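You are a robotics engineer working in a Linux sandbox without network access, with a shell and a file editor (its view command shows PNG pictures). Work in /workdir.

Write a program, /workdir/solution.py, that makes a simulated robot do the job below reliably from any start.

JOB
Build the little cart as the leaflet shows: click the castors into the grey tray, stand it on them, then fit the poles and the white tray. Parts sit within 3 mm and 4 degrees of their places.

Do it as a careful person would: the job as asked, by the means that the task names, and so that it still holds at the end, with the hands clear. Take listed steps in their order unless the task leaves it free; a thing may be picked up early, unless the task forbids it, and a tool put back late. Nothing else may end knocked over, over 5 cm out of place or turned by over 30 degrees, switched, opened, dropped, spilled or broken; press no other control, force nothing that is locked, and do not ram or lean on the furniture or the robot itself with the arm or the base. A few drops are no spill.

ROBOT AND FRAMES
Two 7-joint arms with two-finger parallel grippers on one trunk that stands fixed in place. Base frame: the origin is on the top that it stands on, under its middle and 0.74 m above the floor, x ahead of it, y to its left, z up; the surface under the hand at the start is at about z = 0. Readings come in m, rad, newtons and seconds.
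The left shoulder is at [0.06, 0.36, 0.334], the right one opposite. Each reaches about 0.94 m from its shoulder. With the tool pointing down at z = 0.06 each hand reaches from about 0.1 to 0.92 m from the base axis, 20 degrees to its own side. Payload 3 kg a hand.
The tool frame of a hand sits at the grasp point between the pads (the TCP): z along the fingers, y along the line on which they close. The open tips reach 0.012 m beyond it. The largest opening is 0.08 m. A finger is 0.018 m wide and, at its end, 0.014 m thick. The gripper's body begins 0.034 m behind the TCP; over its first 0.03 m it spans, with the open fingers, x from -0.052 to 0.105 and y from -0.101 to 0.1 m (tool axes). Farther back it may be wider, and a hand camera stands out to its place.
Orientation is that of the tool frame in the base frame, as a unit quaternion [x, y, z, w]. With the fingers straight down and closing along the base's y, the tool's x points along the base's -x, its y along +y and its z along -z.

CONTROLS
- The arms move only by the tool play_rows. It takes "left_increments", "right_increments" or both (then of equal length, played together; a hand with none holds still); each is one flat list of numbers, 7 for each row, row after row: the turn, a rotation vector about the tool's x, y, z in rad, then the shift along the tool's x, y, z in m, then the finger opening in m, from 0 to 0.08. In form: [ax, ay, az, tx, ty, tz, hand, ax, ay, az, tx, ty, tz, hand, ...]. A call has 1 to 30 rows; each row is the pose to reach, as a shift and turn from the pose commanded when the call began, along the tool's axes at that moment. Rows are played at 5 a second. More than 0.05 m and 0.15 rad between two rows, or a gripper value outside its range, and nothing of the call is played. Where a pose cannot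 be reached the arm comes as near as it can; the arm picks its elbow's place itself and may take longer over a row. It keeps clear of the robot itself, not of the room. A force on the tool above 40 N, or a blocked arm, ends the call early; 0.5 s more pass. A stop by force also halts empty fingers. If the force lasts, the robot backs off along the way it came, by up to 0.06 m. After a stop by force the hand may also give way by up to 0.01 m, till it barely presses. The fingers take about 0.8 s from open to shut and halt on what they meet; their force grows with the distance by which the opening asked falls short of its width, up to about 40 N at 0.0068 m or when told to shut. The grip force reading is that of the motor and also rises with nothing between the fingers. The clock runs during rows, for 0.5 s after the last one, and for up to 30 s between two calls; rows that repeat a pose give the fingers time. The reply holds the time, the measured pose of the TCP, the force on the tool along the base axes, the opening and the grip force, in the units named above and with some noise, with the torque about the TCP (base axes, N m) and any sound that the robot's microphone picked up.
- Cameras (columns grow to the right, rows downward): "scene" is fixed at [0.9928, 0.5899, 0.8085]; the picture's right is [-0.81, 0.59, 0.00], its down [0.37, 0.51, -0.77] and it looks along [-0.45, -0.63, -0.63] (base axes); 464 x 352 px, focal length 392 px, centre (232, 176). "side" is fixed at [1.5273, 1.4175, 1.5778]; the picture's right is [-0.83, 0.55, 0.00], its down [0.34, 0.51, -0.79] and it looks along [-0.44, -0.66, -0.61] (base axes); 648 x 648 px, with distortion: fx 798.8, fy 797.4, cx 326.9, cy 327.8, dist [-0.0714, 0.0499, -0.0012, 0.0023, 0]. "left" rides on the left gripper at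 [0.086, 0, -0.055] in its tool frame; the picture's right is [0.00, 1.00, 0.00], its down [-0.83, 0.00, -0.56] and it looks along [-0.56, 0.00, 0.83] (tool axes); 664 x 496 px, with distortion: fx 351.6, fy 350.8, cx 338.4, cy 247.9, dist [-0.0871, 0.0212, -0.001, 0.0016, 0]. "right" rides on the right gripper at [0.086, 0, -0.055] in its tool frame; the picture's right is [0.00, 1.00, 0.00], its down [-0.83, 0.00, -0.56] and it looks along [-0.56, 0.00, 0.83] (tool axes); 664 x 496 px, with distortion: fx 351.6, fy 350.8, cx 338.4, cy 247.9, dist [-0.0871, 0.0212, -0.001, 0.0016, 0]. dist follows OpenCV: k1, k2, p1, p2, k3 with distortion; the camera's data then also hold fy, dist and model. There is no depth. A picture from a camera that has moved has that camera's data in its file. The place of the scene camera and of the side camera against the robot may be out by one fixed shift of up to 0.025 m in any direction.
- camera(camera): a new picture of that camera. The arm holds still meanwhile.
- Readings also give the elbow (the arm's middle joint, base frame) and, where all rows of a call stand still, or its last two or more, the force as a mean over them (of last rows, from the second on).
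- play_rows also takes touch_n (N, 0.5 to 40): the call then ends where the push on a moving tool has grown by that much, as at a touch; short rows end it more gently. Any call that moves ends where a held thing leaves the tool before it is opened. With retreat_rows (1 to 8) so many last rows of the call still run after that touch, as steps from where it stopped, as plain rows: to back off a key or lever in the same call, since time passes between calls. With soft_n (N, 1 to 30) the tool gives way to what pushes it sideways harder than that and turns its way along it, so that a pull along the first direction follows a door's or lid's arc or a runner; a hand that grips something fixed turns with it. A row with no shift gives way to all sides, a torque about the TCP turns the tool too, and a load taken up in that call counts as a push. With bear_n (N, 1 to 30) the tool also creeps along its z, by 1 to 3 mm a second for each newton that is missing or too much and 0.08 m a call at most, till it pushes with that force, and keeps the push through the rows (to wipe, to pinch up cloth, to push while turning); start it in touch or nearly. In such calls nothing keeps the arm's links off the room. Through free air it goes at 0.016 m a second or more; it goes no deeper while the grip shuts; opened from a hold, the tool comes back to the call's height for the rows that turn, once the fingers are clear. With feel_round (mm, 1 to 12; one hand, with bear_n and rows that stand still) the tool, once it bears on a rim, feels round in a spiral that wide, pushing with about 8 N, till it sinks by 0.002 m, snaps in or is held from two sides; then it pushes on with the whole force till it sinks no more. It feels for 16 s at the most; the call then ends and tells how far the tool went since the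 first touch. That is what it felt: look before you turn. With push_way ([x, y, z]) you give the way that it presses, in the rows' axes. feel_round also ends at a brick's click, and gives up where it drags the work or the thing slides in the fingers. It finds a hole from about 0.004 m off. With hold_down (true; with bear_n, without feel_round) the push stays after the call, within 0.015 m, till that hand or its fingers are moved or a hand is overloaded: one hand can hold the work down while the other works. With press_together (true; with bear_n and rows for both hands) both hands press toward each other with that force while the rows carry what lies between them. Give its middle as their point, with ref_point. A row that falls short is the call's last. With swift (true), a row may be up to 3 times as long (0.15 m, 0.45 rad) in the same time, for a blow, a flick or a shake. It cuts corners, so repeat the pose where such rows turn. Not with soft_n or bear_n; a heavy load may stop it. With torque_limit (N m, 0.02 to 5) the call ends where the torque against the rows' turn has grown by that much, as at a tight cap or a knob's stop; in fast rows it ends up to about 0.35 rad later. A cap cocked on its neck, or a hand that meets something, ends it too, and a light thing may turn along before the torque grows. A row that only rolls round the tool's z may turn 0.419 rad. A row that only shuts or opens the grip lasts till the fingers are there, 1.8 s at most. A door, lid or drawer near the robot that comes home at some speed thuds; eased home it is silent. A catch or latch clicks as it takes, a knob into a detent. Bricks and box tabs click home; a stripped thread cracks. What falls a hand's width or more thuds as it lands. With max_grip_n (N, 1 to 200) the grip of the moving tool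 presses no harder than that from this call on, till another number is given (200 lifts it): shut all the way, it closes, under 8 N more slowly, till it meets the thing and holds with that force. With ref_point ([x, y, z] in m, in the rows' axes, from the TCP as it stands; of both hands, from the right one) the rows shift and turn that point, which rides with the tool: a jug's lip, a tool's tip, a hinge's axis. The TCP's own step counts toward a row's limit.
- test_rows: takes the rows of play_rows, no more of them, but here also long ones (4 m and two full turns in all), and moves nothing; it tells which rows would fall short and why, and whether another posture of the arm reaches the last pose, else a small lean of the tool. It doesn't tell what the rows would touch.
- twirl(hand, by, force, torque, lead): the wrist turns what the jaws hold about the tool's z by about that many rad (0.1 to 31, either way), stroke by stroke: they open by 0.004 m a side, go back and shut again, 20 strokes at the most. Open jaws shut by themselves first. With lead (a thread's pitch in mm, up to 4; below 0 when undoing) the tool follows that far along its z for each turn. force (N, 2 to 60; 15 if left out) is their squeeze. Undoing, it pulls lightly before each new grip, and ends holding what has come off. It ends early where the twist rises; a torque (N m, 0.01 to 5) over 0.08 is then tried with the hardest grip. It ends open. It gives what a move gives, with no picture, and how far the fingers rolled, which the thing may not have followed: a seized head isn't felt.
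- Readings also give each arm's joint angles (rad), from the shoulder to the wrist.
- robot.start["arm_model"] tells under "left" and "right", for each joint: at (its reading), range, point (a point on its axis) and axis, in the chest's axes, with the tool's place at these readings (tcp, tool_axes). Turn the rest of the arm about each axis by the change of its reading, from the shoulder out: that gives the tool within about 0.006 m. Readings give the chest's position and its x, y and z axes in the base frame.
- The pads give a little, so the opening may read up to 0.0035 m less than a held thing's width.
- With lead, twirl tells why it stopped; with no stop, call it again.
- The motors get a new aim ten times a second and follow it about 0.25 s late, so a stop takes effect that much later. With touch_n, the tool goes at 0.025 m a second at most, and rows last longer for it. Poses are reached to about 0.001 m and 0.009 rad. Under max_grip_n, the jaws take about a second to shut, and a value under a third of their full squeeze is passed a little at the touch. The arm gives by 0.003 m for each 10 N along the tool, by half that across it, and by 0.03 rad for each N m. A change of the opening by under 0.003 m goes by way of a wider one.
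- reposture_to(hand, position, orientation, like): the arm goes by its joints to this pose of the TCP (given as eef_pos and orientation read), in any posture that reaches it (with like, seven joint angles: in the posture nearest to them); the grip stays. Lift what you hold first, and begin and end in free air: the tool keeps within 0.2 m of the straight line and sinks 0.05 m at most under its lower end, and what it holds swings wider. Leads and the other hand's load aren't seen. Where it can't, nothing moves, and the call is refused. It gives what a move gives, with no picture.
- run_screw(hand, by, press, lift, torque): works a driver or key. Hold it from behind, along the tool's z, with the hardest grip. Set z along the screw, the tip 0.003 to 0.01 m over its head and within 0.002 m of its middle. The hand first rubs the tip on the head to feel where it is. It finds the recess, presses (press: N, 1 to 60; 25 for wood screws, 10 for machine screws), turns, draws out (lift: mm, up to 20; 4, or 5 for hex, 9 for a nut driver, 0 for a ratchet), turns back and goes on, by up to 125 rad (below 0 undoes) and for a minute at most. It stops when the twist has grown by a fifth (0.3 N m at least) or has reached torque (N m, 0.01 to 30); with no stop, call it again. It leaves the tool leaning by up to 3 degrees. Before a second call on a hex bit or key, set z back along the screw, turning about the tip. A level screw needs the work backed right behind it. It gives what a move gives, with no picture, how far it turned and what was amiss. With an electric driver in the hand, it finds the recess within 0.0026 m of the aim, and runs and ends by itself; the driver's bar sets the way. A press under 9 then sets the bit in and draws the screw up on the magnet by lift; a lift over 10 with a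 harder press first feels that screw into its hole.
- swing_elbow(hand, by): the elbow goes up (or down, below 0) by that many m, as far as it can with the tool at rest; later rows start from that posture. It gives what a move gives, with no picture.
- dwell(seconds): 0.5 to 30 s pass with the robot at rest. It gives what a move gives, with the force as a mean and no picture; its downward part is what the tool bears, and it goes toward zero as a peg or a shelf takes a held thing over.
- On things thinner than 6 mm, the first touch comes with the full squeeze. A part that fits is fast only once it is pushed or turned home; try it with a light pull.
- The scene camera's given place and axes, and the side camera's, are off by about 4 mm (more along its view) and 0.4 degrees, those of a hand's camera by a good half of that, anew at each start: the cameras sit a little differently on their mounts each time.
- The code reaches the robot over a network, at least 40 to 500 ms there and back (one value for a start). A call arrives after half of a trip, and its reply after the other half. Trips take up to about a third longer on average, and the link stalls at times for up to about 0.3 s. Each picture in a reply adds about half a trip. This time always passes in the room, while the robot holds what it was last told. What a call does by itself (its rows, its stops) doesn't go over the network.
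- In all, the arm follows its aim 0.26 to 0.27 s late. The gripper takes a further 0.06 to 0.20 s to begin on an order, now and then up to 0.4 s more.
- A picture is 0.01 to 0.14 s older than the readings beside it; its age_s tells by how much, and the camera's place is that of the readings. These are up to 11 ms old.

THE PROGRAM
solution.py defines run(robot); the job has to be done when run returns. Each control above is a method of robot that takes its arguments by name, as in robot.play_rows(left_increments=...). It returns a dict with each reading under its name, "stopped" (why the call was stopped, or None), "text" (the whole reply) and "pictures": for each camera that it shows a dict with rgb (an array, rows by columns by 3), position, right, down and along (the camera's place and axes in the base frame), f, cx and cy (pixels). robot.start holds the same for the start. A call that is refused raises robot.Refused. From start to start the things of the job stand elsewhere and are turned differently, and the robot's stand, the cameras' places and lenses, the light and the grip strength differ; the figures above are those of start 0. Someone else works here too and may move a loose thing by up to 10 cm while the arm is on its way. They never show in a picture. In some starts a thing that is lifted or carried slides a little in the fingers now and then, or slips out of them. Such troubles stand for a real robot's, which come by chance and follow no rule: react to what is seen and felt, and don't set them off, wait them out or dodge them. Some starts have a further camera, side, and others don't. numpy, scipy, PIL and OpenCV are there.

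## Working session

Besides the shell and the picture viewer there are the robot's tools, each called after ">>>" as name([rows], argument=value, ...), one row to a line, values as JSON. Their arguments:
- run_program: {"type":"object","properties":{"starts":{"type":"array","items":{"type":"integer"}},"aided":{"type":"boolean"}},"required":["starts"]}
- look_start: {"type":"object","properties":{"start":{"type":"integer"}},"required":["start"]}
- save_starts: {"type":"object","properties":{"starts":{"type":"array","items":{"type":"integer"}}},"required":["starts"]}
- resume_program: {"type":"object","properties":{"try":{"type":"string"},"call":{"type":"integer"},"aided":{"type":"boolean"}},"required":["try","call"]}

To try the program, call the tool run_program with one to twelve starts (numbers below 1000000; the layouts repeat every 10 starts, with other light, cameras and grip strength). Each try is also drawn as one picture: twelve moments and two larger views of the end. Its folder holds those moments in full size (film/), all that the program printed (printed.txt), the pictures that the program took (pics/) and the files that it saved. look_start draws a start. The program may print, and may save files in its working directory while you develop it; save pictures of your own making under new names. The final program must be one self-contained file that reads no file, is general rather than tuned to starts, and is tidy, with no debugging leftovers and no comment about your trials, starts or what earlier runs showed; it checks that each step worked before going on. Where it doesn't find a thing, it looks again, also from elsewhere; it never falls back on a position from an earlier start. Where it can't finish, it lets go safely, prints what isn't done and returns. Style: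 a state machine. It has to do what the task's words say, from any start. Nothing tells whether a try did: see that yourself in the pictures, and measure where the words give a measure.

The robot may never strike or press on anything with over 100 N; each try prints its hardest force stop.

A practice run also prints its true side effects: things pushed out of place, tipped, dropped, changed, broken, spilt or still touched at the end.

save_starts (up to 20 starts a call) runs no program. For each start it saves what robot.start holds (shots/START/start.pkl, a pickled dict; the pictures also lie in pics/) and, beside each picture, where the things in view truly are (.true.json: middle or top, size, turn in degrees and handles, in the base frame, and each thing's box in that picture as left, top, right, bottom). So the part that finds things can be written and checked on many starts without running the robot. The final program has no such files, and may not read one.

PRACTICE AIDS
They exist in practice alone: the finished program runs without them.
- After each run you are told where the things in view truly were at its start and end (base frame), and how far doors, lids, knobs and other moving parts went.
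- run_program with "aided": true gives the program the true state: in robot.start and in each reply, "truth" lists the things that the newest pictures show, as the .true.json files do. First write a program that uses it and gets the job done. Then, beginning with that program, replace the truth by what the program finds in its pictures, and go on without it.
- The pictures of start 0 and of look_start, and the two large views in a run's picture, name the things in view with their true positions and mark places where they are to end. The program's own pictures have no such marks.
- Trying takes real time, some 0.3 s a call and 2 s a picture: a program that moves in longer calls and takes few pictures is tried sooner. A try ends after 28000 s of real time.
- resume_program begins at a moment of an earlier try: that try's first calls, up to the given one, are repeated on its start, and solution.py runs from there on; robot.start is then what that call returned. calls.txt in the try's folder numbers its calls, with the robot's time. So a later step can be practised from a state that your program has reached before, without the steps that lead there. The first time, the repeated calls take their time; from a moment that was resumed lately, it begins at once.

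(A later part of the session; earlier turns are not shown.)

```bash
cd /workdir; cat src/d_*.py
```

```text
# --------------------------------------------------------------------------- searching

CELL = 0.004
CELLS = np.dstack(np.meshgrid(np.arange(0.1, 0.9, CELL), np.arange(-0.85, 0.75, CELL), indexing="ij"))


def from_above(pictures, height, measure, screens=()):
    """For each picture, the measure at the cells of a level plane; masked where they are hidden."""
    points = np.dstack([CELLS, np.full(CELLS.shape[:2], height)])
    return np.ma.array([p.read(measure(p), p.project(points)) for p in pictures],
                       mask=[~p.shows(points, screens) for p in pictures])


def tablelike(picture):
    return picture.share_of(picture.lens.table)


def woodlike(picture):
    return picture.share_of(WOOD)


def plasticlike(picture):
    return 1 - np.maximum(tablelike(picture), woodlike(picture))


def covered(pictures, points):
    """Whether neither wood nor table shows at these points in any picture."""
    return all(p.read(plasticlike(p), p.project(points)).mean() > 0.25 for p in pictures if p.shows(points).all())


def rectangles(image, half, count):
    """The poses of the best few rectangles that are bright within and dark all round."""
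    reach = int((np.hypot(*half) + 0.03) / CELL)
    spots = np.dstack(np.mgrid[-reach:reach + 1, -reach:reach + 1]) * CELL
    yaws, scores = np.arange(0, 180, 4), []
    for yaw in yaws:
        beyond = (np.abs(spots @ turn(Z, yaw)[:2, :2]) - half).max(-1)
        within, around = (beyond < 0) * (1 + 2.0 * (beyond > -0.02)), (beyond > 0) & (beyond < 0.02)
        scores.append(cv2.filter2D(image, -1, within / within.sum() - around / around.sum()))
    best, found = np.max(scores, 0), []
    for _ in range(count):
        cell = np.unravel_index(best.argmax(), best.shape)
        found.append(pose([*CELLS[cell], 0], turn(Z, yaws[np.argmax(scores, 0)[cell]])))
        best[np.linalg.norm(CELLS - CELLS[cell], axis=-1) < 0.12] = -1
    return found


def search(model, pictures, measure, height, half, stances, taken=()):
    """Find a thing with a rectangular outline at this height that stands in one of the stances, away from taken places.

    Returns its pose and support.  Each picture also judges by itself, since the cameras may not agree yet.
    """
    def judged(guess):
        singles = [[picture] for picture in pictures if picture.inside(picture.project(guess[:3, 3]), 60)]
        fits = [fit(model, guess, chosen, FLAT, 0.01) for chosen in [pictures] + singles]
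        return fits[0][0], np.mean([share for _, share in fits])

    image = from_above(pictures, height, measure).mean(0).filled(0.3).astype(np.float32)
    guesses = [spot @ stance for spot in rectangles(image, half, 3) for stance in stances]
    return best_of(judged(guess) for guess in guesses if all(np.linalg.norm(guess[:3, 3] - p) > 0.075 for p in taken))


def unlike_tray(picture, pixels, darker_by):
    """How far each pixel is darker, or else creamier, than the tray that shows at some pixels; from 0 to 1."""
    red, blue, level = np.moveaxis(picture.colours - np.median(picture.read(picture.colours, pixels), 0), -1, 0)
    return np.clip(np.maximum((-darker_by - level) / 0.25, (red - blue - 0.06) / 0.05), 0, 1)


def paints_in(picture, around, screens, by_tint):
    """How much better than its surroundings each pixel near a point matches each of a castor's paints.

    The light paint is told from the dark one by its tint, or else by its brightness.
    """
    red = np.clip((picture.tint[..., 0] - 0.3) / 0.15, 0, 1)
    plastic = np.clip(2 * plasticlike(picture) - 0.5, 0, 1) * (1 - red)
    square = np.array(list(itertools.product(np.arange(-0.06, 0.06, 0.002), repeat=2)))
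    patch, radii = around + square @ picture.frame.T[:2, :3], np.linalg.norm(square, axis=1)
    pixels, open_to_view = picture.project(patch), picture.shows(patch, screens)
    own, beside = pixels[open_to_view & (radii < 0.028)], pixels[open_to_view & (radii > 0.04)]
    tray = beside[picture.read(plastic, beside) > 0.9]
    if len(tray) > 0.3 * len(beside):
        plastic = plastic * unlike_tray(picture, tray, 0.2)
    if by_tint:
        light = np.clip((picture.tint @ (1, -1) - 0.01) / 0.06, 0, 1)
    else:
        level = picture.colours[..., 2]
        levels = picture.read(level, own)[picture.read(plastic, own) > 0.5]
        light = np.clip((level - np.percentile(levels if len(levels) else level, 90) + 0.75) / 0.35, 0, 1)
    paints = 2 * np.dstack([plastic * (1 - light), plastic * light - 3 * red, plastic, red]).astype(np.float32) - 1
    paints -= (picture.read(paints, beside) + 1).clip(0).sum(0) / max(2 * len(beside), 1)
    for pixel in pixels[~open_to_view].astype(int):
        cv2.circle(paints, tuple(pixel), 4, (0, 0, 0, 0), -1)
    return paints


def castor_likeness(rotations, centres, views):
    """How well castors at these poses match the colours of the pictures; 1 at best."""
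    points, normals, kinds = CASTOR_PAINT[:, :3], CASTOR_PAINT[:, 3:6], CASTOR_PAINT[:, 6].astype(int)
    total = 0
    for picture, paints in views:
        eyes = np.einsum("fij,fi->fj", rotations, picture.eye - centres)[:, None]
        facing = np.maximum(unit(eyes)[:, 0] @ normals.T, 0)
        facing[:, kinds >= 2] *= ~HOOD.hides(eyes, points[kinds >= 2])
        facing[:, kinds == 1] *= ~TAB.hides(eyes, points[kinds == 1], 1.5 * MM)
        pixels = picture.project(points @ rotations.transpose(0, 2, 1) + centres[:, None])
        total += (picture.read(paints, pixels)[:, np.arange(len(kinds)), kinds] * facing).sum(1) / facing.sum(1)
    return total / len(views)


def climb(judge, rotations, centres, stride, swing, flip):
    """Let poses wander toward a better score while the worse ones are given up; returns them, the best first.

    They move by about a stride and a swing (rad) at first.  The flip scales their axes to a twin that looks alike.
    """
    random, scores = np.random.default_rng(1), judge(rotations, centres)
    for survivors, size in zip(np.geomspace(700, 6, 50).astype(int), np.geomspace(1, 0.2, 50)):
        count = max(survivors, 120)
        kept = np.resize(np.argsort(-scores)[:survivors], count)
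        rotations, centres, scores = rotations[kept], centres[kept], scores[kept]
        turned = rotations @ Rotation.from_rotvec(random.normal(size=(count, 3)) * swing * size).as_matrix()
        turned[random.random(count) < 0.1] *= flip
        moved = centres + random.normal(size=(count, 3)) * stride * size
        tried = judge(turned, moved)
        better = tried > scores
        rotations[better], centres[better], scores[better] = turned[better], moved[better], tried[better]
    return [pose(centres[k], rotations[k]) for k in np.argsort(-scores)]


def match_castor(near, pictures, screens, floors, by_tint):
    """The pose of a castor on the floors near a point, and its support: first by its colours, then by its edges."""
    views = [(picture, paints_in(picture, near, screens, by_tint)) for picture in pictures]
    floors = [floor for floor in floors if floor.distance(near) < 0.06]

    def judge(rotations, centres):
        room = np.min([floor.distance(centres) for floor in floors] + [centres[:, 2]], axis=0)
        return castor_likeness(rotations, centres, views) - 50 * np.maximum(0.017 - room, 0)

    random = np.random.default_rng(0)
    starts = (Rotation.from_quat(random.normal(size=(1500, 4))).as_matrix(),
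              near + random.normal(size=(1500, 3)) * (0.006, 0.006, 0.002))
    guesses = climb(judge, *starts, 0.004, 0.2, (-1, -1, 1))
    fits = [fit(CASTOR, guess, pictures, FREE, 0.002, screens) for guess in guesses[:4]]
    best = max(fits, key=lambda found: found[1] + judge(found[0][None, :3, :3], found[0][None, :3, 3])[0])
    return best_of([best, fit(CASTOR, best[0], pictures, FREE, 0.002, screens)])


def locate_castor(near, pictures, screens, floors):
    """The best of several such matches, each round the likeliest place so far."""
    found = []
    for by_tint in (True, False, True):
        found.append(match_castor(near, pictures, screens, floors, by_tint))
        frame, share = best_of(found)
        near = np.r_[frame[:2, 3], near[2]]
        if share > 0.75:
            break
    return frame, share


def under(points, grid):
    """The values of a grid of cells under these points."""
    return Picture.read(grid.astype(np.float32), (points[..., 1::-1] - CELLS[0, 0, ::-1]) / CELL)


def over_table(picture, table, screens):
    """The pixels that look at the table, past the screens."""
    rays = picture.rays(np.dstack(np.meshgrid(*(np.arange(0.5, size + 1, 2) for size in picture.size))))
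    ground = picture.eye - rays * picture.eye[2] / np.minimum(rays[..., 2:], -0.1)
    shown = under(ground, cv2.erode(table, np.ones((5, 5)))) > 0.9
    shown[shown] = picture.shows(ground[shown], grown(screens, 0.002))
    return shown.repeat(2, 0).repeat(2, 1)[:picture.size[1], :picture.size[0]]


def cover_in(picture, table, screens):
    """For every other pixel: 1 where unexplained plastic hides the table, -1 where table or wood shows, else 0."""
    plastic = np.clip(2 * plasticlike(picture) - 0.5, 0, 1)
    return np.float32(plastic * over_table(picture, table, screens) + plastic - 1)[::2, ::2].copy()


def sum_within(image, groups):
    """The sum of an image over the outlines of some groups of pixels."""
    mask = np.zeros(image.shape, np.uint8)
    for pixels in groups:
        cv2.fillConvexPoly(mask, cv2.convexHull(pixels), 1)
    return cv2.mean(image, mask)[0] * cv2.countNonZero(mask)


def locate_tray(model, wheels, pictures, table, screens, floors):
    """The pose of a tray that lies or leans anyhow, and its support.  Its wheels are solids in its frame.

    It is to hide as much as it can of what is not explained, and none of the table.  The poses
    that climb toward this count their height from where they would rest on the floors.  The best
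    is then fitted to the edges, with several leans and with either side up.
    """
    centred, ground = inverse(model.hull.frame), heights(floors)
    skins = [model.hull.moved(centred).skin(0.03)[0]] + [wheel.moved(centred).skin(0.016)[0] for wheel in wheels]
    points, splits = np.vstack(skins), np.cumsum([len(skin) for skin in skins[:-1]], dtype=int)
    feet = np.vstack([points, apply(centred, np.vstack([POSTS, POSTS - model.height * Z]))])
    covers = [cover_in(picture, table, screens) for picture in pictures]

    def resting(rotations, centres):
        spots = feet @ rotations.transpose(0, 2, 1) + centres[:, None] * (1, 1, 0)
        return np.column_stack([centres[:, :2], (under(spots, ground) - spots[..., 2]).max(1) + centres[:, 2].clip(0)])

    def judge(rotations, centres):
        spots = points @ rotations.transpose(0, 2, 1) + resting(rotations, centres)[:, None]
        sums = [[sum_within(cover, np.split(pixels, splits)) for pixels in np.int32(picture.project(spots) / 2 + 0.5)]
                for picture, cover in zip(pictures, covers)]
        return np.sum(sums, 0) * np.exp(-0.5 * np.abs(centres[:, 2]))

    def fitted(guess, spread):
        return fit(model, guess, pictures, FREE, spread, screens + [wheel.moved(guess) for wheel in wheels])

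    random, spots, count = np.random.default_rng(0), np.insert(CELLS[table > 0], 2, 0.03, 1), 2000
    weights = sum(p.read(cover, p.project(spots) / 2) for p, cover in zip(pictures, covers)).clip(0.01) ** 2
    centres = spots[random.choice(len(spots), count, p=weights / weights.sum())]
    centres[:, 2] = random.uniform(-0.5, 0.2, count).clip(0)
    angles = np.column_stack([random.uniform(-np.pi, np.pi, count), random.normal(0, 0.2, count),
                              random.normal(0, 0.5, count) + np.pi * random.integers(2, size=count)])
    best = climb(judge, Rotation.from_euler("ZYX", angles).as_matrix(), centres, 0.015, 0.12, (1, -1, -1))[0]
    middle = pose(resting(best[None, :3, :3], best[None, :3, 3])[0], best[:3, :3])
    fits = [fitted(middle @ pose(rotation=turn(Y, pitch) @ turn(X, roll + side)) @ centred, 0.007)
            for side, pitch, roll in itertools.product((0, 180), (-6, 0, 6), (-10, 0, 10))]
    fits.sort(key=lambda found: -found[1])
    return best_of(fitted(frame, 0.004) for frame, _ in fits[:3])


def sharp_edges(picture, table, screens):
    """The sharp edges of plastic or metal that show over the table and beside the screens.

    Returns the rays to the ends of the straight ones, and for each pixel the doubled direction
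    of its edge and whether plastic or metal shows there.
    """
    shown = over_table(picture, table, screens)
    plastic = np.uint8(plasticlike(picture) > 0.5)
    fine, broad = (np.array([cv2.Sobel(image, -1, *order, scale=1 / 8) for order in ((1, 0), (0, 1))])
                   for image in (picture.colours, cv2.GaussianBlur(picture.colours, (0, 0), 2)))
    dx, dy = fine * np.clip(2 - 2.2 * (fine * broad).sum((0, 3)) / ((fine ** 2).sum((0, 3)) + 1e-9), 0, 1)[..., None]
    crests = cv2.Canny(np.int16(dx * 1000), np.int16(dy * 1000), 8, 16, L2gradient=True)
    crests *= shown * cv2.dilate(plastic, np.ones((7, 7)))
    stretches = cv2.HoughLinesP(crests, 1, np.pi / 360, 25, minLineLength=30, maxLineGap=4)
    doubled = np.dstack([(dx ** 2 - dy ** 2).sum(-1), (2 * dx * dy).sum(-1)]) * (crests > 0)[..., None]
    doubled = 4 * cv2.GaussianBlur(doubled / (np.linalg.norm(doubled, axis=-1, keepdims=True) + 0.012 ** 2), (0, 0), 1.5)
    doubled /= np.maximum(np.linalg.norm(doubled, axis=-1, keepdims=True), 1)
    return [] if stretches is None else picture.rays(stretches.reshape(-1, 2, 2)), np.dstack([doubled, plastic * shown])


def pole_likeness(ends, views, count, floors=()):
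    """In how many views rods between these pairs of ends show above the floors, with both flanks on edges."""
    points = ends[:, :1] + (ends[:, 1:] - ends[:, :1]) * np.linspace(0, 1, count)[:, None]
    total = 0
    for picture, edges in views:
        aside = np.cross(unit(ends[:, 1:] - ends[:, :1]), unit(ends.mean(1, keepdims=True) - picture.eye))
        pixels = picture.project(np.array([points + side * POLE_RADIUS * unit(aside) for side in (-1, 1)]))
        x, y = unit(pixels[0, :, -1] - pixels[0, :, 0]).T[..., None]
        found = picture.read(edges, pixels)
        agreeing = np.maximum(found[..., 0] * (y * y - x * x) - found[..., 1] * 2 * x * y, 0)
        shown = picture.read(edges, pixels.mean(0))[..., 2] * np.minimum(2 * np.linalg.norm(aside, axis=-1), 1)
        for floor in floors:
            shown *= ~floor.hides(picture.eye, points)
        total = total + (shown * (agreeing.sum(0) / 6 + agreeing.min(0) * 2 / 3)).mean(1)
    return total


def locate_pole(pictures, table, screens, floors, solids):
    """The likeliest pose of a pole that stands, lies or leans on the solids, and in how many views it shows.

    Each straight edge is tried as a flank at all heights.  The best rods then climb toward
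    poses in which they match better and rest on something.
    """
    found = [sharp_edges(picture, table, screens) for picture in pictures]
    views = [(picture, edges) for picture, (_, edges) in zip(pictures, found)]
    levels = np.array(list(itertools.product(np.arange(POLE_RADIUS, 0.26, 0.007), repeat=2)))[..., None]
    ground, seeds = heights(floors), []
    for picture, (stretches, _) in zip(pictures, found):
        for rays in stretches:
            flanks = picture.eye + rays * (levels - picture.eye[2]) / np.minimum(rays[:, 2:], -0.1)
            ends = np.vstack([flanks + side * POLE_RADIUS * unit(np.cross(*rays)) for side in (-1, 1)])
            ends = ends[(np.linalg.norm(ends[:, 1] - ends[:, 0], axis=1) < POLE_LENGTH + 0.01)
                        & (ends[..., 2] > under(ends, ground)).all(1)]
            if len(ends):
                scores = pole_likeness(ends, views, 4)
                seeds.append((scores.max(), ends[scores.argmax()]))
    if not seeds:
        return pose(), 0.0

    def rods(centres, directions):
        return centres[:, None] + unit(directions)[:, None] * np.array([[-0.5], [0.5]]) * POLE_LENGTH

    def merit(ends):
        spine = ends[:, :1] + (ends[:, 1:] - ends[:, :1]) * np.linspace(0.04, 0.96, 24)[:, None]
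        gaps = np.min([solid.distance(spine) for solid in solids], axis=(0, 2)) - POLE_RADIUS
        return pole_likeness(ends, views, 24, floors) * np.exp(-np.maximum(np.abs(gaps) - 0.002, 0) / 0.02)

    seeds = np.array([ends for _, ends in sorted(seeds, key=lambda seed: -seed[0])[:24]])
    along = unit(seeds[:, 1] - seeds[:, 0])
    ends = np.vstack([rods(seeds.mean(1) + slide * along, along) for slide in np.arange(-0.08, 0.081, 0.008)])
    scores, random = merit(ends), np.random.default_rng(0)
    for survivors, size in zip(np.geomspace(100, 4, 24).astype(int), np.geomspace(0.005, 0.001, 24)):
        kept = np.resize(np.argsort(-scores)[:survivors], 100)
        ends, scores = ends[kept], scores[kept]
        tried = ends + random.normal(size=ends.shape) * size
        tried = rods(tried.mean(1), tried[:, 1] - tried[:, 0])
        merits = merit(tried)
        ends[merits > scores], scores = tried[merits > scores], np.maximum(scores, merits)
    first, last = ends[scores.argmax()]
    return pose((first + last) / 2, axes(last - first)), float(scores.max())


def table_top(pictures):
    """The cells that belong to the table, what stands on it included."""
    green = (from_above(pictures, 0.0, tablelike).mean(0).filled(0) > 0.6).astype(np.uint8)
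    green = cv2.morphologyEx(green, cv2.MORPH_OPEN, np.ones((4, 4)))
    count, labels, sizes, _ = cv2.connectedComponentsWithStats(green)
    large = np.isin(labels, [k for k in range(1, count) if sizes[k, cv2.CC_STAT_AREA] * CELL ** 2 > 0.01])
    if not large.any():
        raise Trouble("the table top does not show")
    top = cv2.fillConvexPoly(np.zeros_like(green), cv2.convexHull(cv2.findNonZero(large.astype(np.uint8))), 1)
    return np.pad(top[1:-1, 1:-1], 1)


def heights(floors):
    """How high each cell lies: on the table, or on the highest of these level slabs."""
    result = np.zeros(CELLS.shape[:2])
    for floor in floors:
        within = floor.distance(np.dstack([CELLS, np.full(result.shape, floor.frame[2, 3])])) < 0
        result[within] = np.maximum(result[within], floor.bounds[1, 2])
    return result


def grown(solids, by):
    return [Solid(solid.frame, solid.half + by, solid.is_rod) for solid in solids]


def patches(layers, least_share, least_area):
    """The patches in which a measure is high in the mean of several pictures, as masks."""
    high = (np.ma.array(layers).mean(0).filled(0) > least_share).astype(np.uint8)
    count, labels = cv2.connectedComponents(cv2.morphologyEx(high, cv2.MORPH_OPEN, np.ones((3, 3))))
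    return [labels == k for k in range(1, count) if (labels == k).sum() * CELL ** 2 > least_area]


def unexplained(pictures, table, ground, solids):
    """The patches where the table or the board is covered by something other than these solids, as lists of points."""
    points, layers = np.dstack([CELLS, ground + WHEEL_RADIUS]), []
    for p in pictures:
        behind = points + (points - p.eye) * WHEEL_RADIUS / (p.eye[2] - points[..., 2:])
        shown = under(behind, cv2.erode(table, np.ones((5, 5)))) > 0.9
        shown[shown] = p.shows(behind[shown], grown(solids, 0.004))
        layers.append(np.ma.array(p.read(plasticlike(p), p.project(points)), mask=~shown))
    return [points[patch] for patch in patches(layers, 0.55, 0.0002)]


def odd_patches(pictures, floor, solids):
    """The patches on a tray's floor that are red, or much darker or creamier than it, as lists of points."""
    ground = heights([Solid(floor.frame, floor.half - (0.012, 0.012, 0))])
    points, layers = np.dstack([CELLS, ground + WHEEL_RADIUS]), []
    for p in pictures:
        shown = ground > 0
        shown[shown] = p.shows(points[shown], grown(solids, 0.004))
        if shown.sum() > 100:
            odd = np.maximum(unlike_tray(p, p.project(points[shown]), 0.45) * plasticlike(p), p.tint[..., 0] > 0.35)
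            layers.append(np.ma.array(p.read(odd.astype(np.float32), p.project(points)), mask=~shown))
    return [points[patch] for patch in patches(layers, 0.45, 0.00015)] if layers else []
```

```bash
cd /workdir; cat src/e_*.py
```

```text
# -------------------------------------------------------------------------------- arms

class Chain:
    """The joints of one arm, to foresee what it reaches and where its links will be."""

    # Balls that cover the right forearm: from the wrist's middle, along the forearm and along the wrist's axis.
    FOREARM = np.array([(-0.37, 0), (-0.31, 0), (-0.25, 0), (-0.19, 0.03), (-0.13, 0.06), (-0.065, 0.075),
                        (0, 0.08), (0, 0.035), (0, -0.005)])
    RADIUS = 0.065

    def __init__(self, model, chest, tool_pose):
        self.at = np.array(model["at"])
        self.low, self.high = np.array(model["range"]).T + [[0.06], [-0.06]]
        self.points = apply(chest, model["point"])
        self.axes = unit(np.array(model["axis"]) @ chest[:3, :3].T)
        self.tool = tool_pose
        self.mirror = np.sign(self.axes[4] @ (self.points[4] - self.points[3]))

    def forward(self, joints):
        frame, points, directions = np.eye(4), [], []
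        for point, axis, change in zip(self.points, self.axes, joints - self.at):
            points.append(frame[:3, :3] @ point + frame[:3, 3])
            directions.append(frame[:3, :3] @ axis)
            rotation = cv2.Rodrigues(axis * change)[0]
            frame = frame @ pose(point - rotation @ point, rotation)
        return frame @ self.tool, np.array(points), np.array(directions)

    def follow(self, poses, joints):
        """The joint angles at each pose of a path, or None if the arm falls short."""
        postures = []
        for target in poses:
            for _ in range(12):
                frame, points, directions = self.forward(joints)
                miss = np.r_[target[:3, 3] - frame[:3, 3], 0.3 * rotation_vector(target[:3, :3] @ frame[:3, :3].T)]
                if miss @ miss < 0.002 ** 2:
                    break
                freedom = np.clip(np.minimum(joints - self.low, self.high - joints) / 0.3, 0.15, 1)
                slopes = np.vstack([np.cross(directions, frame[:3, 3] - points).T, 0.3 * directions.T]) * freedom
                step = freedom * (slopes.T @ np.linalg.solve(slopes @ slopes.T + 2e-4 * np.eye(6), miss))
                joints = np.clip(joints + step / max(1.0, np.abs(step).max() / 0.3), self.low, self.high)
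            else:
                return None
            postures.append(joints)
        return postures

    def postures(self, target):
        """Fresh joint angles that reach a pose: with the elbow up, then ever farther to either side."""
        for swing in (0.0, 0.6, -0.6, 1.2, -1.2):
            joints = np.array([-0.6 * swing, 0.3, swing, 1.8, 0.0, 1.25, (self.low[6] + self.high[6]) / 2])
            frame, points, directions = self.forward(joints)
            aside = heading(target[:3, 3] - 0.2 * target[:3, 2] - points[0]) - heading(frame[:3, 3] - points[0])
            joints[0] += np.radians(aside) * np.sign(directions[0, 2])
            frame, _, directions = self.forward(joints)
            joints[6] += np.radians(wrapped(yaw_of(target) - yaw_of(frame))) * np.sign(directions[6, 2])
            joints = np.clip(joints, self.low, self.high)
            followed = self.follow(glide(self.forward(joints)[0], target, 0.1, 25), joints)
            if followed:
                yield followed[-1]

    def forearm(self, joints):
        _, points, directions = self.forward(joints)
        return points[4] + self.mirror * self.FOREARM @ directions[4:6]

    def at_ease(self, joints):
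        """Whether the shoulder and the forearm are not twisted far, and the wrist can still turn both ways."""
        return (np.abs(joints[[0, 2, 4]]) < (1.6, 1.6, 2.4)).all() and self.low[6] + 0.03 < joints[6] < self.high[6] - 0.03

    def links(self, joints):
        _, points, directions = self.forward(joints)
        spine = np.vstack([points[1:4], points[4] + self.mirror * self.FOREARM[[0, 2, 4, 6]] @ directions[4:6]]) / MM
        wrist = (points[4] + np.outer((-0.055, 0.13), self.mirror * directions[5])) / MM
        return [rod(a, b, self.RADIUS / MM) for a, b in (*zip(spine, spine[1:]), wrist)]


HAND_SKIN = skin_of(HAND_SOLIDS, 0.012)


def hand_points(opening, load=()):
    """Points on the hand, its fingers and its load, in the tool's frame."""
    return np.vstack([HAND_SKIN, skin_of(finger_solids(opening), 0.006)] + [solid.skin(0.014)[0] for solid in load])


def camera_pose(position, yaw, pitch):
    """The tool pose that puts the hand's camera at this position."""
    frame = tool(position, yaw, pitch)
    return shifted(frame, -frame[:3, :3] @ CAMERA_AT)


def postures_along(corners, step):
    """Joint angles at most a step (rad) apart on the way through some postures, without the first."""
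    return [posture for a, b in zip(corners, corners[1:])
            for posture in np.linspace(a, b, int(np.abs(b - a).max() / step) + 2)[1:]]


# A route is a path of the tool, then stops of pose and joint angles, and the joint angles at the end.
Route = namedtuple("Route", "path stops joints")


class Router:
    """Finds ways among the solids for an arm and for some points that ride on its tool.

    A load is carried as low as it can be, and is not swung out toward the table's edge.
    """

    MARGIN = 0.022
    DESCENT_STEP = 0.011
    HIGHEST = 0.56

    def __init__(self, chain, points, solids, loaded=False):
        self.chain, self.points, self.solids, self.loaded = chain, points, solids, loaded

    def room(self, poses):
        return clearance(self.solids, np.array([apply(frame, self.points) for frame in poses]), 0.03)

    def forearm_clear(self, postures):
        places = np.array([self.chain.forearm(posture) for posture in postures])
        return clearance(self.solids, places, 0.1) > Chain.RADIUS + 0.01

    def follow(self, path, joints, watched=0):
        """The joint angles along a path, if the arm is at ease and clear from the watched pose on; else None."""
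        postures = self.chain.follow(path, joints)
        fine = postures and all(map(self.chain.at_ease, postures[watched:])) and self.forearm_clear(postures[watched:])
        return postures if fine else None

    def clear(self, path, end):
        """Whether a path to or from a tight place comes no nearer to anything than that end of it must."""
        return self.room(path) > min(0.008, self.room([end])) - 0.002

    def uprights(self, start, target):
        """For ever greater heights: the way up from the start and the way down to the target, while both are clear."""
        for height in np.arange(max(start[2, 3], target[2, 3]), self.HIGHEST, 0.02):
            lifted, above = (shifted(end, (height - end[2, 3]) * Z) for end in (start, target))
            rise, descent = glide(start, lifted, 0.02, 7), [above] + glide(above, target, self.DESCENT_STEP, 7)
            if self.room([lifted, above]) >= self.MARGIN:
                if not (self.clear(rise, start) and self.clear(descent, target)):
                    return
                yield rise, descent

    @staticmethod
    def crossings(start, end, extra_turn):
        """Level ways between two poses: straight, bowed, or round a corner with the turn before or after it."""
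        straight, way = glide(start, end, 0.03, 6, extra_turn), end[:3, 3] - start[:3, 3]
        yield straight
        if np.linalg.norm(way) < 0.08:
            return
        bulge = np.sin(np.linspace(0, np.pi, len(straight) + 1)[1:])
        for bow in (0.15, -0.15, 0.3, -0.3):
            yield [shifted(frame, bow * share * np.cross(way, Z)) for frame, share in zip(straight, bulge)]
        for leg in (way * X, way * Y):
            for corner, turns in ((shifted(start, leg), (0, extra_turn)), (shifted(end, leg - way), (extra_turn, 0))):
                yield glide(start, corner, 0.03, 6, turns[0]) + glide(corner, end, 0.03, 6, turns[1])

    def sagging(self, start, across, target):
        """The way from the start to the target that hangs as far under a level crossing as there is room."""
        def room_below(frame):
            most = frame[2, 3] - min(start[2, 3], target[2, 3])
            return next((drop for drop in np.arange(0, most, 0.015)
                         if self.room([shifted(frame, -(drop + 0.015) * Z)]) < self.MARGIN), most)

        drops = np.array([room_below(frame) for frame in across])
        drops = np.minimum(drops, np.minimum(np.r_[drops[1:], across[-1][2, 3] - target[2, 3]],
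                                             np.r_[across[0][2, 3] - start[2, 3], drops[:-1]]))
        drops = np.maximum(np.minimum.accumulate(drops), np.minimum.accumulate(drops[::-1])[::-1])
        way = [start] + [shifted(frame, -drop * Z) for frame, drop in zip(across, drops)]
        path = [frame for a, b in zip(way, way[1:]) for frame in glide(a, b, 0.04, 7)]
        return path + glide(way[-1], target, self.DESCENT_STEP, 7)

    def ways(self, start, target, extra_turn):
        """Clear paths up, across and down to the target, the lowest first."""
        farthest = max(start[0, 3], target[0, 3]) + 0.05 if self.loaded else np.inf
        for rise, descent in self.uprights(start, target):
            for across in self.crossings(rise[-1], descent[0], extra_turn):
                if max(frame[0, 3] for frame in across) < farthest and self.room(across) >= self.MARGIN:
                    if self.loaded:
                        yield self.sagging(start, rise[-1:] + across, target), 1
                    yield rise + across + descent[1:], len(rise)

    def direct(self, start, joints, target, then):
        """The first of these paths that the arm can follow, and after which the further poses are reached."""
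        spin = wrapped(yaw_of(target) - yaw_of(start))
        for extra_turn in (0.0, -360.0 * np.sign(spin)):
            if self.follow(glide(start, target, 0.1, 30, extra_turn) + then, joints, -1 - len(then)):
                for path, watched in itertools.islice(self.ways(start, target, extra_turn), 10):
                    postures = self.follow(path + then, joints, watched)
                    if postures:
                        return Route(path, [], postures[-1])
        return None

    def way_up(self, end, joints, height):
        """A clear path up to a height and the joint angles along it; or else no move.

        If need be it takes a step aside, or the tool turns and straightens up on the way.
        """
        top = shifted(end, (height - end[2, 3]) * Z)
        asides = [turn(Z, yaw) @ X * far for far in (0.08, 0.16) for yaw in range(0, 360, 45)]
        bends = [(top, top)] + [(corner, shifted(top, aside)) for aside in asides for corner in (top, shifted(end, aside))]
        bends += [(shifted(end, first * Z), tool(top[:3, 3], yaw_of(end) + spin))
                  for first in (0.1, 0.03, 0.0) for spin in (0, 50, -50) if not self.loaded]
        for corner, last in bends:
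            if self.room([last]) >= self.MARGIN:
                path = [end] + glide(end, corner, 0.02, 7) + glide(corner, last, 0.02, 7)
                postures = self.clear(path, end) and self.chain.follow(path, joints)
                if postures and self.forearm_clear(postures[2:]):
                    return path, postures
        return [end], [joints]

    def swings(self, first, last):
        """Ways of the joints between two postures: straight, or with the tool drawn in from its arc half way."""
        yield [first, last]
        start, middle, end = (self.chain.forward(posture)[0] for posture in (first, (first + last) / 2, last))
        drawn_in = pose((start[:3, 3] + end[:3, 3]) / 2, middle[:3, :3])
        for posture in (self.chain.follow(glide(middle, drawn_in, 0.05, 7), (first + last) / 2) or [])[-1:]:
            yield [first, posture, last]

    def by_the_joints(self, start, joints, target, then):
        """A way that goes up if it can, swings into a fresh posture, and comes down in it."""
        arrivals = list(filter(None, (self.follow([target] + then, posture) for posture in self.chain.postures(target))))
        for height in np.arange(max(start[2, 3], target[2, 3]), self.HIGHEST, 0.1) if arrivals else ():
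            rise, (*_, first) = self.way_up(start, joints, height)
            for arrival in arrivals[:3]:
                ascent, postures = self.way_up(target, arrival[0], height)
                for corners in self.swings(first, postures[-1]):
                    swept = postures_along(corners, 0.06)
                    if self.forearm_clear(swept) and self.room([self.chain.forward(q)[0] for q in swept]) >= self.MARGIN:
                        stops = [(self.chain.forward(q)[0], q) for q in postures_along(corners, 0.8)[:-1]]
                        return Route(rise[1:], stops + list(zip(ascent, postures))[::2][::-1], arrival[-1])
        return None

    def route(self, start, joints, target, then, least_room=0.001, may_swing=True):
        """A direct way, or else one by the joints; or None."""
        if self.room([target]) < least_room:
            return None
        direct = self.direct(start, joints, target, then)
        return direct if direct or not may_swing else self.by_the_joints(start, joints, target, then)


class Rig:
    """The robot and its newest readings."""

    def __init__(self, robot):
        self.robot, self.reading = robot, robot.start
        self.left, self.right = Arm(self, "left"), Arm(self, "right")

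    def call(self, control, **arguments):
        try:
            self.reading = getattr(self.robot, control)(**arguments)
        except self.robot.Refused as refusal:
            raise Trouble(f"{control} was refused: {refusal}") from refusal
        return self.reading


class Arm:
    """One arm with its gripper and its camera.  Its load is a list of solids in the tool's frame."""

    def __init__(self, rig, side):
        self.rig, self.side = rig, side
        self.sign = 1 if side == "left" else -1
        self.lens = Lens()
        self.opening = 0.08
        self.bias = np.zeros(3)
        self.load = []
        self.heard_click = False
        self.aim = self.tool
        start = rig.robot.start
        chest = pose(start["chest position"], np.array(start["chest axes"]).T)
        self.chain = Chain(start["arm_model"][side], chest, self.tool)

    def read(self, name):
        return np.array(self.rig.reading[f"{self.side}_{name}"], float)

    @property
    def other(self):
        return self.rig.right if self is self.rig.left else self.rig.left

    @property
    def tool(self):
        return pose(self.read("eef_pos") + self.bias, Rotation.from_quat(self.read("orientation")).as_matrix())

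    @property
    def width(self):
        return float(self.read("grip_width"))

    @property
    def joints(self):
        return self.read("joint angles")

    @property
    def solids(self):
        return self.placed(HAND_SOLIDS + finger_solids(self.width)) + self.chain.links(self.joints)

    @property
    def bulk(self):
        return self.solids + self.placed(self.load)

    def placed(self, solids):
        return [solid.moved(self.tool) for solid in solids]

    def look(self):
        """Take a picture.  The camera's place also tells the small bias of the tool's reading."""
        data = self.rig.robot.camera(camera=self.side)["pictures"][self.side]
        change = np.array(data["position"]) - apply(self.tool, CAMERA_AT)
        self.bias, self.aim = self.bias + change, shifted(self.aim, change)
        return Picture(data, self.lens, self.tool, self.placed(finger_solids(self.width)) + self.other.solids,
                       self.placed(self.load) + self.other.placed(self.other.load))

    def play(self, poses, **options):
        """Go through the poses; returns why the arm stopped early, or None.

        Rows count from the commanded pose, which is not reported.  The aim keeps track of it
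        and is drawn a little toward the measured pose after each call.
        """
        while poses:
            start, rows = self.aim, []
            for target in poses[:30]:
                change = inverse(start) @ target
                rows.append([*rotation_vector(change[:3, :3]), *change[:3, 3], self.opening])
                if np.linalg.norm(rows[-1][:3]) > 2.8:
                    break
            reply = self.rig.call("play_rows", **{f"{self.side}_increments": np.ravel(rows).tolist()}, **options)
            self.heard_click |= "snap" in reply["text"] or "click" in reply["text"]
            end, poses = poses[len(rows) - 1], poses[len(rows):]
            miss = inverse(end) @ self.tool
            miss = np.r_[miss[:3, 3], rotation_vector(miss[:3, :3])]
            if "on the row's line" in (reply["stopped"] or "") and gap_between(start, end)[1] < 1:
                way = unit(end[:3, 3] - start[:3, 3])
                self.aim = shifted(end, way * (way @ (self.tool[:3, 3] - end[:3, 3])))
                return reply["stopped"]
            if reply["stopped"] or "bear_n" in options:
                self.aim = self.tool
                return reply["stopped"]
            if np.linalg.norm(miss[:3]) > 0.012 or np.linalg.norm(miss[3:]) > 0.06:
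                self.swing_to(self.tool, self.joints)
                return "it fell short"
            self.aim = end @ twist(0.3 * miss)
        return None

    def run(self, poses, **options):
        stopped = self.play(poses, **options)
        if stopped:
            raise Trouble(f"the {self.side} arm stopped: {stopped}")

    def move(self, target, step=0.03, **options):
        self.run(glide(self.aim, target, step, 6), **options)

    def shift(self, way, step=0.03, **options):
        self.move(shifted(self.aim, way), step, **options)

    def feel(self, target, force, step=0.005):
        """Move toward the target until something is touched; tells whether something was."""
        stopped = self.play(glide(self.aim, target, step, 2), touch_n=force)
        if stopped and "force" not in stopped:
            raise Trouble(f"the {self.side} arm stopped: {stopped}")
        return bool(stopped)

    def feel_round(self, force):
        """Bear down on a rim and feel round for the hole."""
        self.play([self.aim] * 2, bear_n=force, feel_round=3, push_way=(-self.aim[2, :3]).tolist())

    def grip(self, opening, **options):
        self.opening = opening
        self.play([self.aim] * 3, **options)
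        return self.width

    def router(self, solids):
        points = hand_points(max(self.opening, self.width), self.load)
        return Router(self.chain, points, solids + self.other.bulk, bool(self.load))

    def rise(self, height, solids):
        if self.aim[2, 3] < height:
            self.run(self.router(solids).way_up(self.aim, self.joints, height)[0][1:])

    def try_travel(self, target, solids, then=(), least_room=0.001):
        """Go to the target if there is a clear way; tells whether there was."""
        route = self.router(solids).route(self.aim, self.joints, target, list(then), least_room)
        if route is None:
            return False
        self.run(route.path)
        for frame, posture in route.stops:
            self.swing_to(frame, posture)
        return True

    def swing_to(self, frame, posture):
        reply = self.rig.call("reposture_to", hand=self.side, position=(frame[:3, 3] - self.bias).tolist(),
                              orientation=Rotation.from_matrix(frame[:3, :3]).as_quat().tolist(), like=posture.tolist())
        self.aim = self.tool
        if reply["stopped"]:
            raise Trouble(f"the {self.side} arm stopped: {reply['stopped']}")

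    def travel(self, target, solids, then=()):
        if not self.try_travel(target, solids, then):
            raise Trouble(f"the {self.side} arm has no clear way")
```

```bash
cd /workdir; cat src/f_*.py
```

```text
# ------------------------------------------------------------------------------- scene

SURE = 0.5
HALF_TURN = pose(rotation=turn(Z, 180))
BELLY_UP = pose(rotation=turn(X, 180))
CART_HEIGHT = 0.089
TOP_ABOVE_CART = POLE_LENGTH - SOCKET_DEPTH - WHITE_SOCKET_DEPTH + WHITE_TRAY.height
TRAY_HALF = (0.140, 0.095)
TABLE = box((-1000, 2000), (-2000, 2000), (-1000, 0))
PEDESTALS = [rod((50, y, 0), (50, y, 200), 105) for y in (-360, 360)]
STRAY = Model([rod((0, 0, -21), (0, 0, 32), 36)], [ring((0, 0, 0), Z, 20)])
ANY_POLE = Model([rod((0, 0, -90), (0, 0, 90), 24)], [ring((0, 0, 0), Z, 8)])


class Thing:
    """A thing of the job.  It may ride on a carrier: another thing, or an arm."""

    def __init__(self, kind, model, frame=np.eye(4), carrier=None):
        self.kind, self.model = kind, model
        self.put(frame, carrier)

    def put(self, frame, carrier):
        self.carrier = carrier
        self.local = inverse(self.base) @ frame

    @property
    def base(self):
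        if self.carrier is None:
            return np.eye(4)
        return self.carrier.tool if isinstance(self.carrier, Arm) else self.carrier.frame

    @property
    def frame(self):
        return self.base @ self.local

    @property
    def centre(self):
        return self.frame[:3, 3]

    @property
    def solids(self):
        return self.model.at(self.frame)

    @property
    def holder(self):
        """The arm that bears it, or None."""
        return self.carrier.holder if isinstance(self.carrier, Thing) else self.carrier


def anything_below(height):
    return box((0, 800), (-800, 600), (-1000, height / MM))


def wall_at(y):
    return box((-1000, 2000), (-2000, y / MM - 5), (0, 2000))


def leaflet_wedge(foot, width):
    """The leaflet as a slab that leans back from the middle of its front edge."""
    return Solid(foot @ pose(rotation=turn(Y, -24)) @ pose([-0.1, 0, 0.15]), [0.1, width / 2 + 0.01, 0.15])


def leaflet_from(patch):
    """The leaflet's wedge from the longest straight stretch in the front of its patch."""
    front = np.array([(patch[patch[:, 1] == y, 0].max(), y, 0) for y in np.unique(patch[:, 1])])
    stretches = [(yaw, local[np.abs(local[:, 0] - x) < 0.003]) for yaw in range(-30, 31)
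                 for local in [front @ turn(Z, yaw)] for x in local[::3, 0]]
    yaw, edge = max(stretches, key=lambda stretch: len(stretch[1]))
    sideways = (patch @ turn(Z, yaw))[:, 1]
    middle = [edge[:, 0].mean() + 0.004, (sideways.min() + sideways.max()) / 2, 0]
    return leaflet_wedge(pose(rotation=turn(Z, yaw)) @ pose(middle), max(np.ptp(sideways), 0.42))


class Scene:
    """What is known of the table and of the things on it."""

    def __init__(self):
        self.grey = Thing("grey tray", GREY_TRAY, pose(rotation=turn(Z, 90)) @ BELLY_UP)
        self.white = Thing("white tray", WHITE_TRAY)
        self.board = Thing("board", BOARD)
        self.things, self.unknown = [], [anything_below(0.2)]
        self.table = np.zeros(CELLS.shape[:2], np.uint8)
        self.wall = wall_at(-0.68)
        self.leaflet = leaflet_wedge(pose([0.33, -0.03, 0]), 0.6)
        self.leaflet_seen = self.disturbed = False

    def on(self, carrier, kind=None):
        return [thing for thing in self.things if thing.carrier is carrier and kind in (None, thing.kind)]

    def count(self, kind):
        return sum(thing.kind == kind for thing in self.things)

    def whole(self, thing):
        """The solids of a thing and of all that rides on it."""
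        return thing.solids + [solid for rider in self.on(thing) for solid in self.whole(rider)]

    def riding(self, thing):
        """The solids that are carried along with a thing in a hand."""
        return [solid for rider in self.on(thing) if rider.holder for solid in rider.solids]

    def screens(self, *left_out):
        return [solid for thing in self.things if not thing.holder and thing not in left_out for solid in thing.solids]

    def with_riders(self, *things):
        return [*things] + [rider for thing in things for rider in self.on(thing)]

    def obstacles(self, *left_out):
        """All that a hand may meet, but for some things and what rides on them."""
        return [TABLE, self.wall, self.leaflet] + PEDESTALS + self.unknown + self.screens(*self.with_riders(*left_out))

    @property
    def trays(self):
        return self.grey, self.white

    @property
    def cart_stands(self):
        """Whether the grey tray stands level on its castors."""
        grey = self.grey
        return not grey.holder and angle_between(grey.frame[:3, 2], Z) < 2 and abs(grey.centre[2] - CART_HEIGHT) < 0.005

    @property
    def poles_fitted(self):
        return len(self.on(self.grey, "pole")) == 4

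    def confirm(self, thing, pictures, sigmas=FLAT, spreads=(0.004, 0.012), pivot=None):
        """Fit a thing near its known pose and keep the result, if the pictures bear it out."""
        screens = self.screens(thing) + self.riding(thing)
        best, share = thing.frame, 0.0
        for spread in spreads:
            frame, share_now = fit(thing.model, thing.frame, pictures, sigmas, spread, screens, pivot)
            if share_now > share:
                best, share = frame, share_now
            if share > 0.7:
                break
        if share > SURE:
            thing.put(best, thing.carrier)
        return share > SURE

    def confirm_standing(self, part, pictures):
        """The same for a part that stands in a hole, where it may lean.  One good picture will do."""
        foot = part.frame @ pose(-0.075 * (part.kind == "pole") * np.sign(part.frame[2, 2]) * Z)
        choices = [pictures] + [[picture] for picture in pictures] * (len(pictures) > 1)
        return any(self.confirm(part, chosen, IN_A_HOLE, (0.003, 0.008), foot) for chosen in choices)

    def in_view(self, thing, pictures):
        points = apply(thing.frame, thing.model.edges[:, :3])
        return np.mean(np.any([picture.shows(points) for picture in pictures], axis=0)) > 0.6

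    def stays(self, thing, pictures):
        """Whether nothing speaks against a tray or the board being where it was."""
        return thing in self.things and bool(
            thing.holder or not self.in_view(thing, pictures) or self.confirm(thing, pictures))

    def update(self, pictures):
        """Take stock from pictures of the table.  What is in a hand, in the cart or out of view is kept."""
        self.things = [thing for thing in self.things if thing in (self.board, self.grey, self.white)
                       or thing.holder or thing.carrier is self.grey or not self.in_view(thing, pictures)]
        self.table |= table_top(pictures)
        self.wall = wall_at(CELLS[self.table > 0][:, 1].min())
        self.find_board(pictures)
        self.find_trays(pictures)
        if not any(tray.holder for tray in self.trays):
            self.find_the_rest(pictures)
        self.unknown = []

    def enter(self, thing, frame, share, pictures):
        """Enter a tray or the board that a search has found, if the pictures bear it out."""
        if thing is not self.board and frame[:3, 0] @ thing.frame[:3, 0] < 0:
            frame = frame @ HALF_TURN
        self.things = [other for other in self.things if other is not thing]
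        thing.put(frame, None)
        if not self.confirm(thing, pictures) and share < 0.62:
            raise Trouble(f"the {thing.kind} is not found")
        self.things.append(thing)

    def find_board(self, pictures):
        """Find the board, and the parts that stand in its holes."""
        board = self.board
        if not self.stays(board, pictures):
            self.enter(board, *search(BOARD, pictures, woodlike, 0.009, (0.155, 0.095), (pose(), HALF_TURN)), pictures)
        parts = [Thing("pole", POLE, board.frame @ seat, board) for seat in self.free_seats(board, BOARD_POLE_SEATS)]
        parts += [Thing("castor", CASTOR, board.frame @ seat, board) for seat in self.free_seats(board, BOARD_CASTOR_SEATS)]
        parts = [part for part in parts if self.in_view(part, pictures)
                 and covered(pictures, np.array([[*part.centre[:2], z] for z in np.linspace(0.048, 0.064, 5)]))]
        self.things += parts
        for part in parts:
            if not self.confirm_standing(part, pictures):
                self.things.remove(part)
                if part.kind == "pole":
                    self.things.append(Thing("unknown", ANY_POLE, part.frame, board))

    def find_trays(self, pictures):
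        """Find the trays that have moved, a lost one first.  Once the poles are in, the white one may be on them."""
        grey, white = self.trays
        if white.carrier is grey:
            white.put(white.frame, None)
        for tray in sorted((white, grey) if self.poles_fitted else (grey, white), key=lambda tray: tray in self.things):
            if self.stays(tray, pictures):
                continue
            if tray is grey and not white.holder and white.centre[2] > TOP_ABOVE_CART and self.poles_fitted:
                grey.put(pose([*white.centre[:2], CART_HEIGHT], turn(Z, heading(grey.frame[:3, 0]) + wrapped(
                    heading(white.frame[:3, 0]) - heading(grey.frame[:3, 0]), 180))), None)
            else:
                self.enter(tray, *self.search_tray(tray, pictures), pictures)
        above = apply(inverse(grey.frame) @ white.frame, POSTS) - TOP_ABOVE_CART * Z
        if not white.holder and np.abs(np.abs(above) - np.abs(POSTS)).max() < 0.012:
            white.put(white.frame, grey)

    def search_tray(self, tray, pictures):
        """The pose of a tray and its support: level on the table or the poles, or after a mishap anyhow."""
        if tray is self.grey:
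            stances = [BELLY_UP] + [pose(CART_HEIGHT * Z)] * (len(self.on(tray, "castor")) == 4)
        else:
            stances = [pose(WHITE_TRAY.height * Z)] + [pose((CART_HEIGHT + TOP_ABOVE_CART) * Z)] * self.poles_fitted
        others = [other for other in self.trays if other is not tray and other in self.things and not other.holder]
        frame, share = best_of(search(tray.model, pictures, plasticlike, tray.model.hull.moved(stance).bounds[1, 2],
                                      TRAY_HALF, [stance], [other.centre for other in others]) for stance in stances)
        if not self.disturbed:
            return frame, share
        wheels = [HOOD.moved(castor.local) for castor in self.on(tray, "castor")]
        screens = self.screens(self.board, tray, *self.on(tray)) + [self.leaflet] + PEDESTALS
        level = fit(tray.model, frame, pictures, FLAT, 0.004, screens + [wheel.moved(frame) for wheel in wheels])
        print("level", level[0][:3, 3], level[0][:3, 2], level[1])  # dev
        if level[1] > 0.78:
            return level
        floors = self.board.solids + [other.model.hull.moved(other.frame) for other in others]
        leaning = locate_tray(tray.model, wheels, pictures, self.table, screens, floors)
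        print("leaning", leaning[0][:3, 3], leaning[0][:3, 2], leaning[1])  # dev
        return leaning if leaning[1] > level[1] + 0.05 else level

    def find_the_rest(self, pictures):
        """Enter the leaflet, and whatever lies loose on the table, the board or a tray."""
        def loose(*more_screens):
            return unexplained(pictures, self.table, heights(self.board.solids),
                               self.screens(self.board) + holes + PEDESTALS + list(more_screens))

        def is_leaflet(patch):
            return len(patch) * CELL ** 2 > 0.006 and patch[:, 0].mean() < 0.4

        holes = [solid.moved(self.board.frame) for solid in BOARD_HOLE_MOUTHS]
        if not self.leaflet_seen or any(map(is_leaflet, loose(self.leaflet))):
            for patch in filter(is_leaflet, loose()):
                self.leaflet, self.leaflet_seen = leaflet_from(patch), True
        found = loose(self.leaflet)
        for tray in self.trays if self.count("castor") < 4 else ():
            found += odd_patches(pictures, tray.solids[0], self.screens(*self.trays, self.board))
        for patch in sorted(found, key=len, reverse=True):
            known = [thing.centre for thing in self.things if thing.kind in ("stray", "castor")]
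            if all(np.linalg.norm(patch.mean(0) - centre) > 0.04 for centre in known):
                self.things.append(Thing("stray", STRAY, pose(patch.mean(0))))

    def guess_pole(self, pictures):
        """The likeliest pose of a loose pole, or None if nothing in the pictures looks like one."""
        trays, poles = self.trays, [thing for thing in self.things if thing.kind == "pole"]
        rims = [solid for tray in trays for solid in tray.solids if solid.bounds[1, 2] > tray.solids[0].bounds[1, 2]]
        screens = rims + [pole.solids[0] for pole in poles] + [self.leaflet] + PEDESTALS
        solids = [solid for thing in (*trays, *poles, self.board) for solid in thing.solids] + [TABLE]
        frame, likeness = locate_pole(pictures, self.table, screens, [tray.solids[0] for tray in trays], solids)
        print("pole guess", frame[:3, 3], frame[:3, 2], likeness)  # dev
        return frame if likeness > 0.35 * len(pictures) else None

    def enter_pole(self, guess, pictures):
        """Enter a loose pole, if the pictures show one about there.  It takes the place of what was not known."""
        vague = [thing for thing in self.things if thing.kind in ("stray", "unknown")]
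        frame, share = best_of(fit(POLE, guess @ pose(slide * Z), pictures, FREE, 0.004, self.screens(*vague))
                               for slide in np.arange(-0.03, 0.031, 0.01))
        print("pole fit", frame[:3, 3], frame[:3, 2], share)  # dev
        if share > SURE:
            sunk = POLE_RADIUS - clearance(self.screens(*vague) + [TABLE], apply(frame, POLE_SPINE))
            pole = Thing("pole", POLE, pose(frame[:3, 3] + np.clip(sunk, 0, 0.003) * Z, axes(frame[:3, 2], Z + 0.01 * X)))
            skin = skin_of(pole.solids, 0.01)
            self.things = [pole] + [t for t in self.things if t not in vague or clearance(t.solids, skin) > 0.01]
        return share > SURE

    def free_seats(self, carrier, frames):
        taken = [thing.local[:3, 3] for thing in self.on(carrier)]
        return [frame for frame in frames if all(np.linalg.norm(frame[:3, 3] - other) > 0.03 for other in taken)]

    def table_seats(self, part, stances, near, step, count=12):
        """Poses in which a part has room all round on the table, with their costs: near a point and away from the edge."""
        inland = cv2.distanceTransform(self.table, cv2.DIST_L2, 3) * CELL
        costs = (5 * np.linalg.norm(CELLS - near[:2], axis=-1) + 15 * (0.15 - inland).clip(0))[::step, ::step].ravel()
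        spots = np.insert(CELLS[::step, ::step].reshape(-1, 2), 2, 0.0, 1)
        around = [solid for solid in self.obstacles(part) if solid is not TABLE]
        skin = apply(inverse(part.frame), skin_of(self.whole(part), 0.014))
        radius = max(np.sort(np.ptp(skin, axis=0))[1] / 2, 0.05)
        room = np.min([solid.distance(spots + 0.005 * Z) for solid in around] + [under(spots, inland) - 0.01], axis=0)
        found = []
        for k in np.flatnonzero(room > radius)[np.argsort(costs[room > radius])]:
            for frame in (shifted(stance, spots[k]) for stance in stances):
                points = apply(frame, skin)
                margin = min(clearance(around, points, 0.04), under(points, inland).min())
                found += [(frame, costs[k] + 30 * (0.04 - margin))] * bool(margin > 0.012)
            if len(found) >= count * len(stances):
                break
        return sorted(found, key=lambda seat: seat[1])
```

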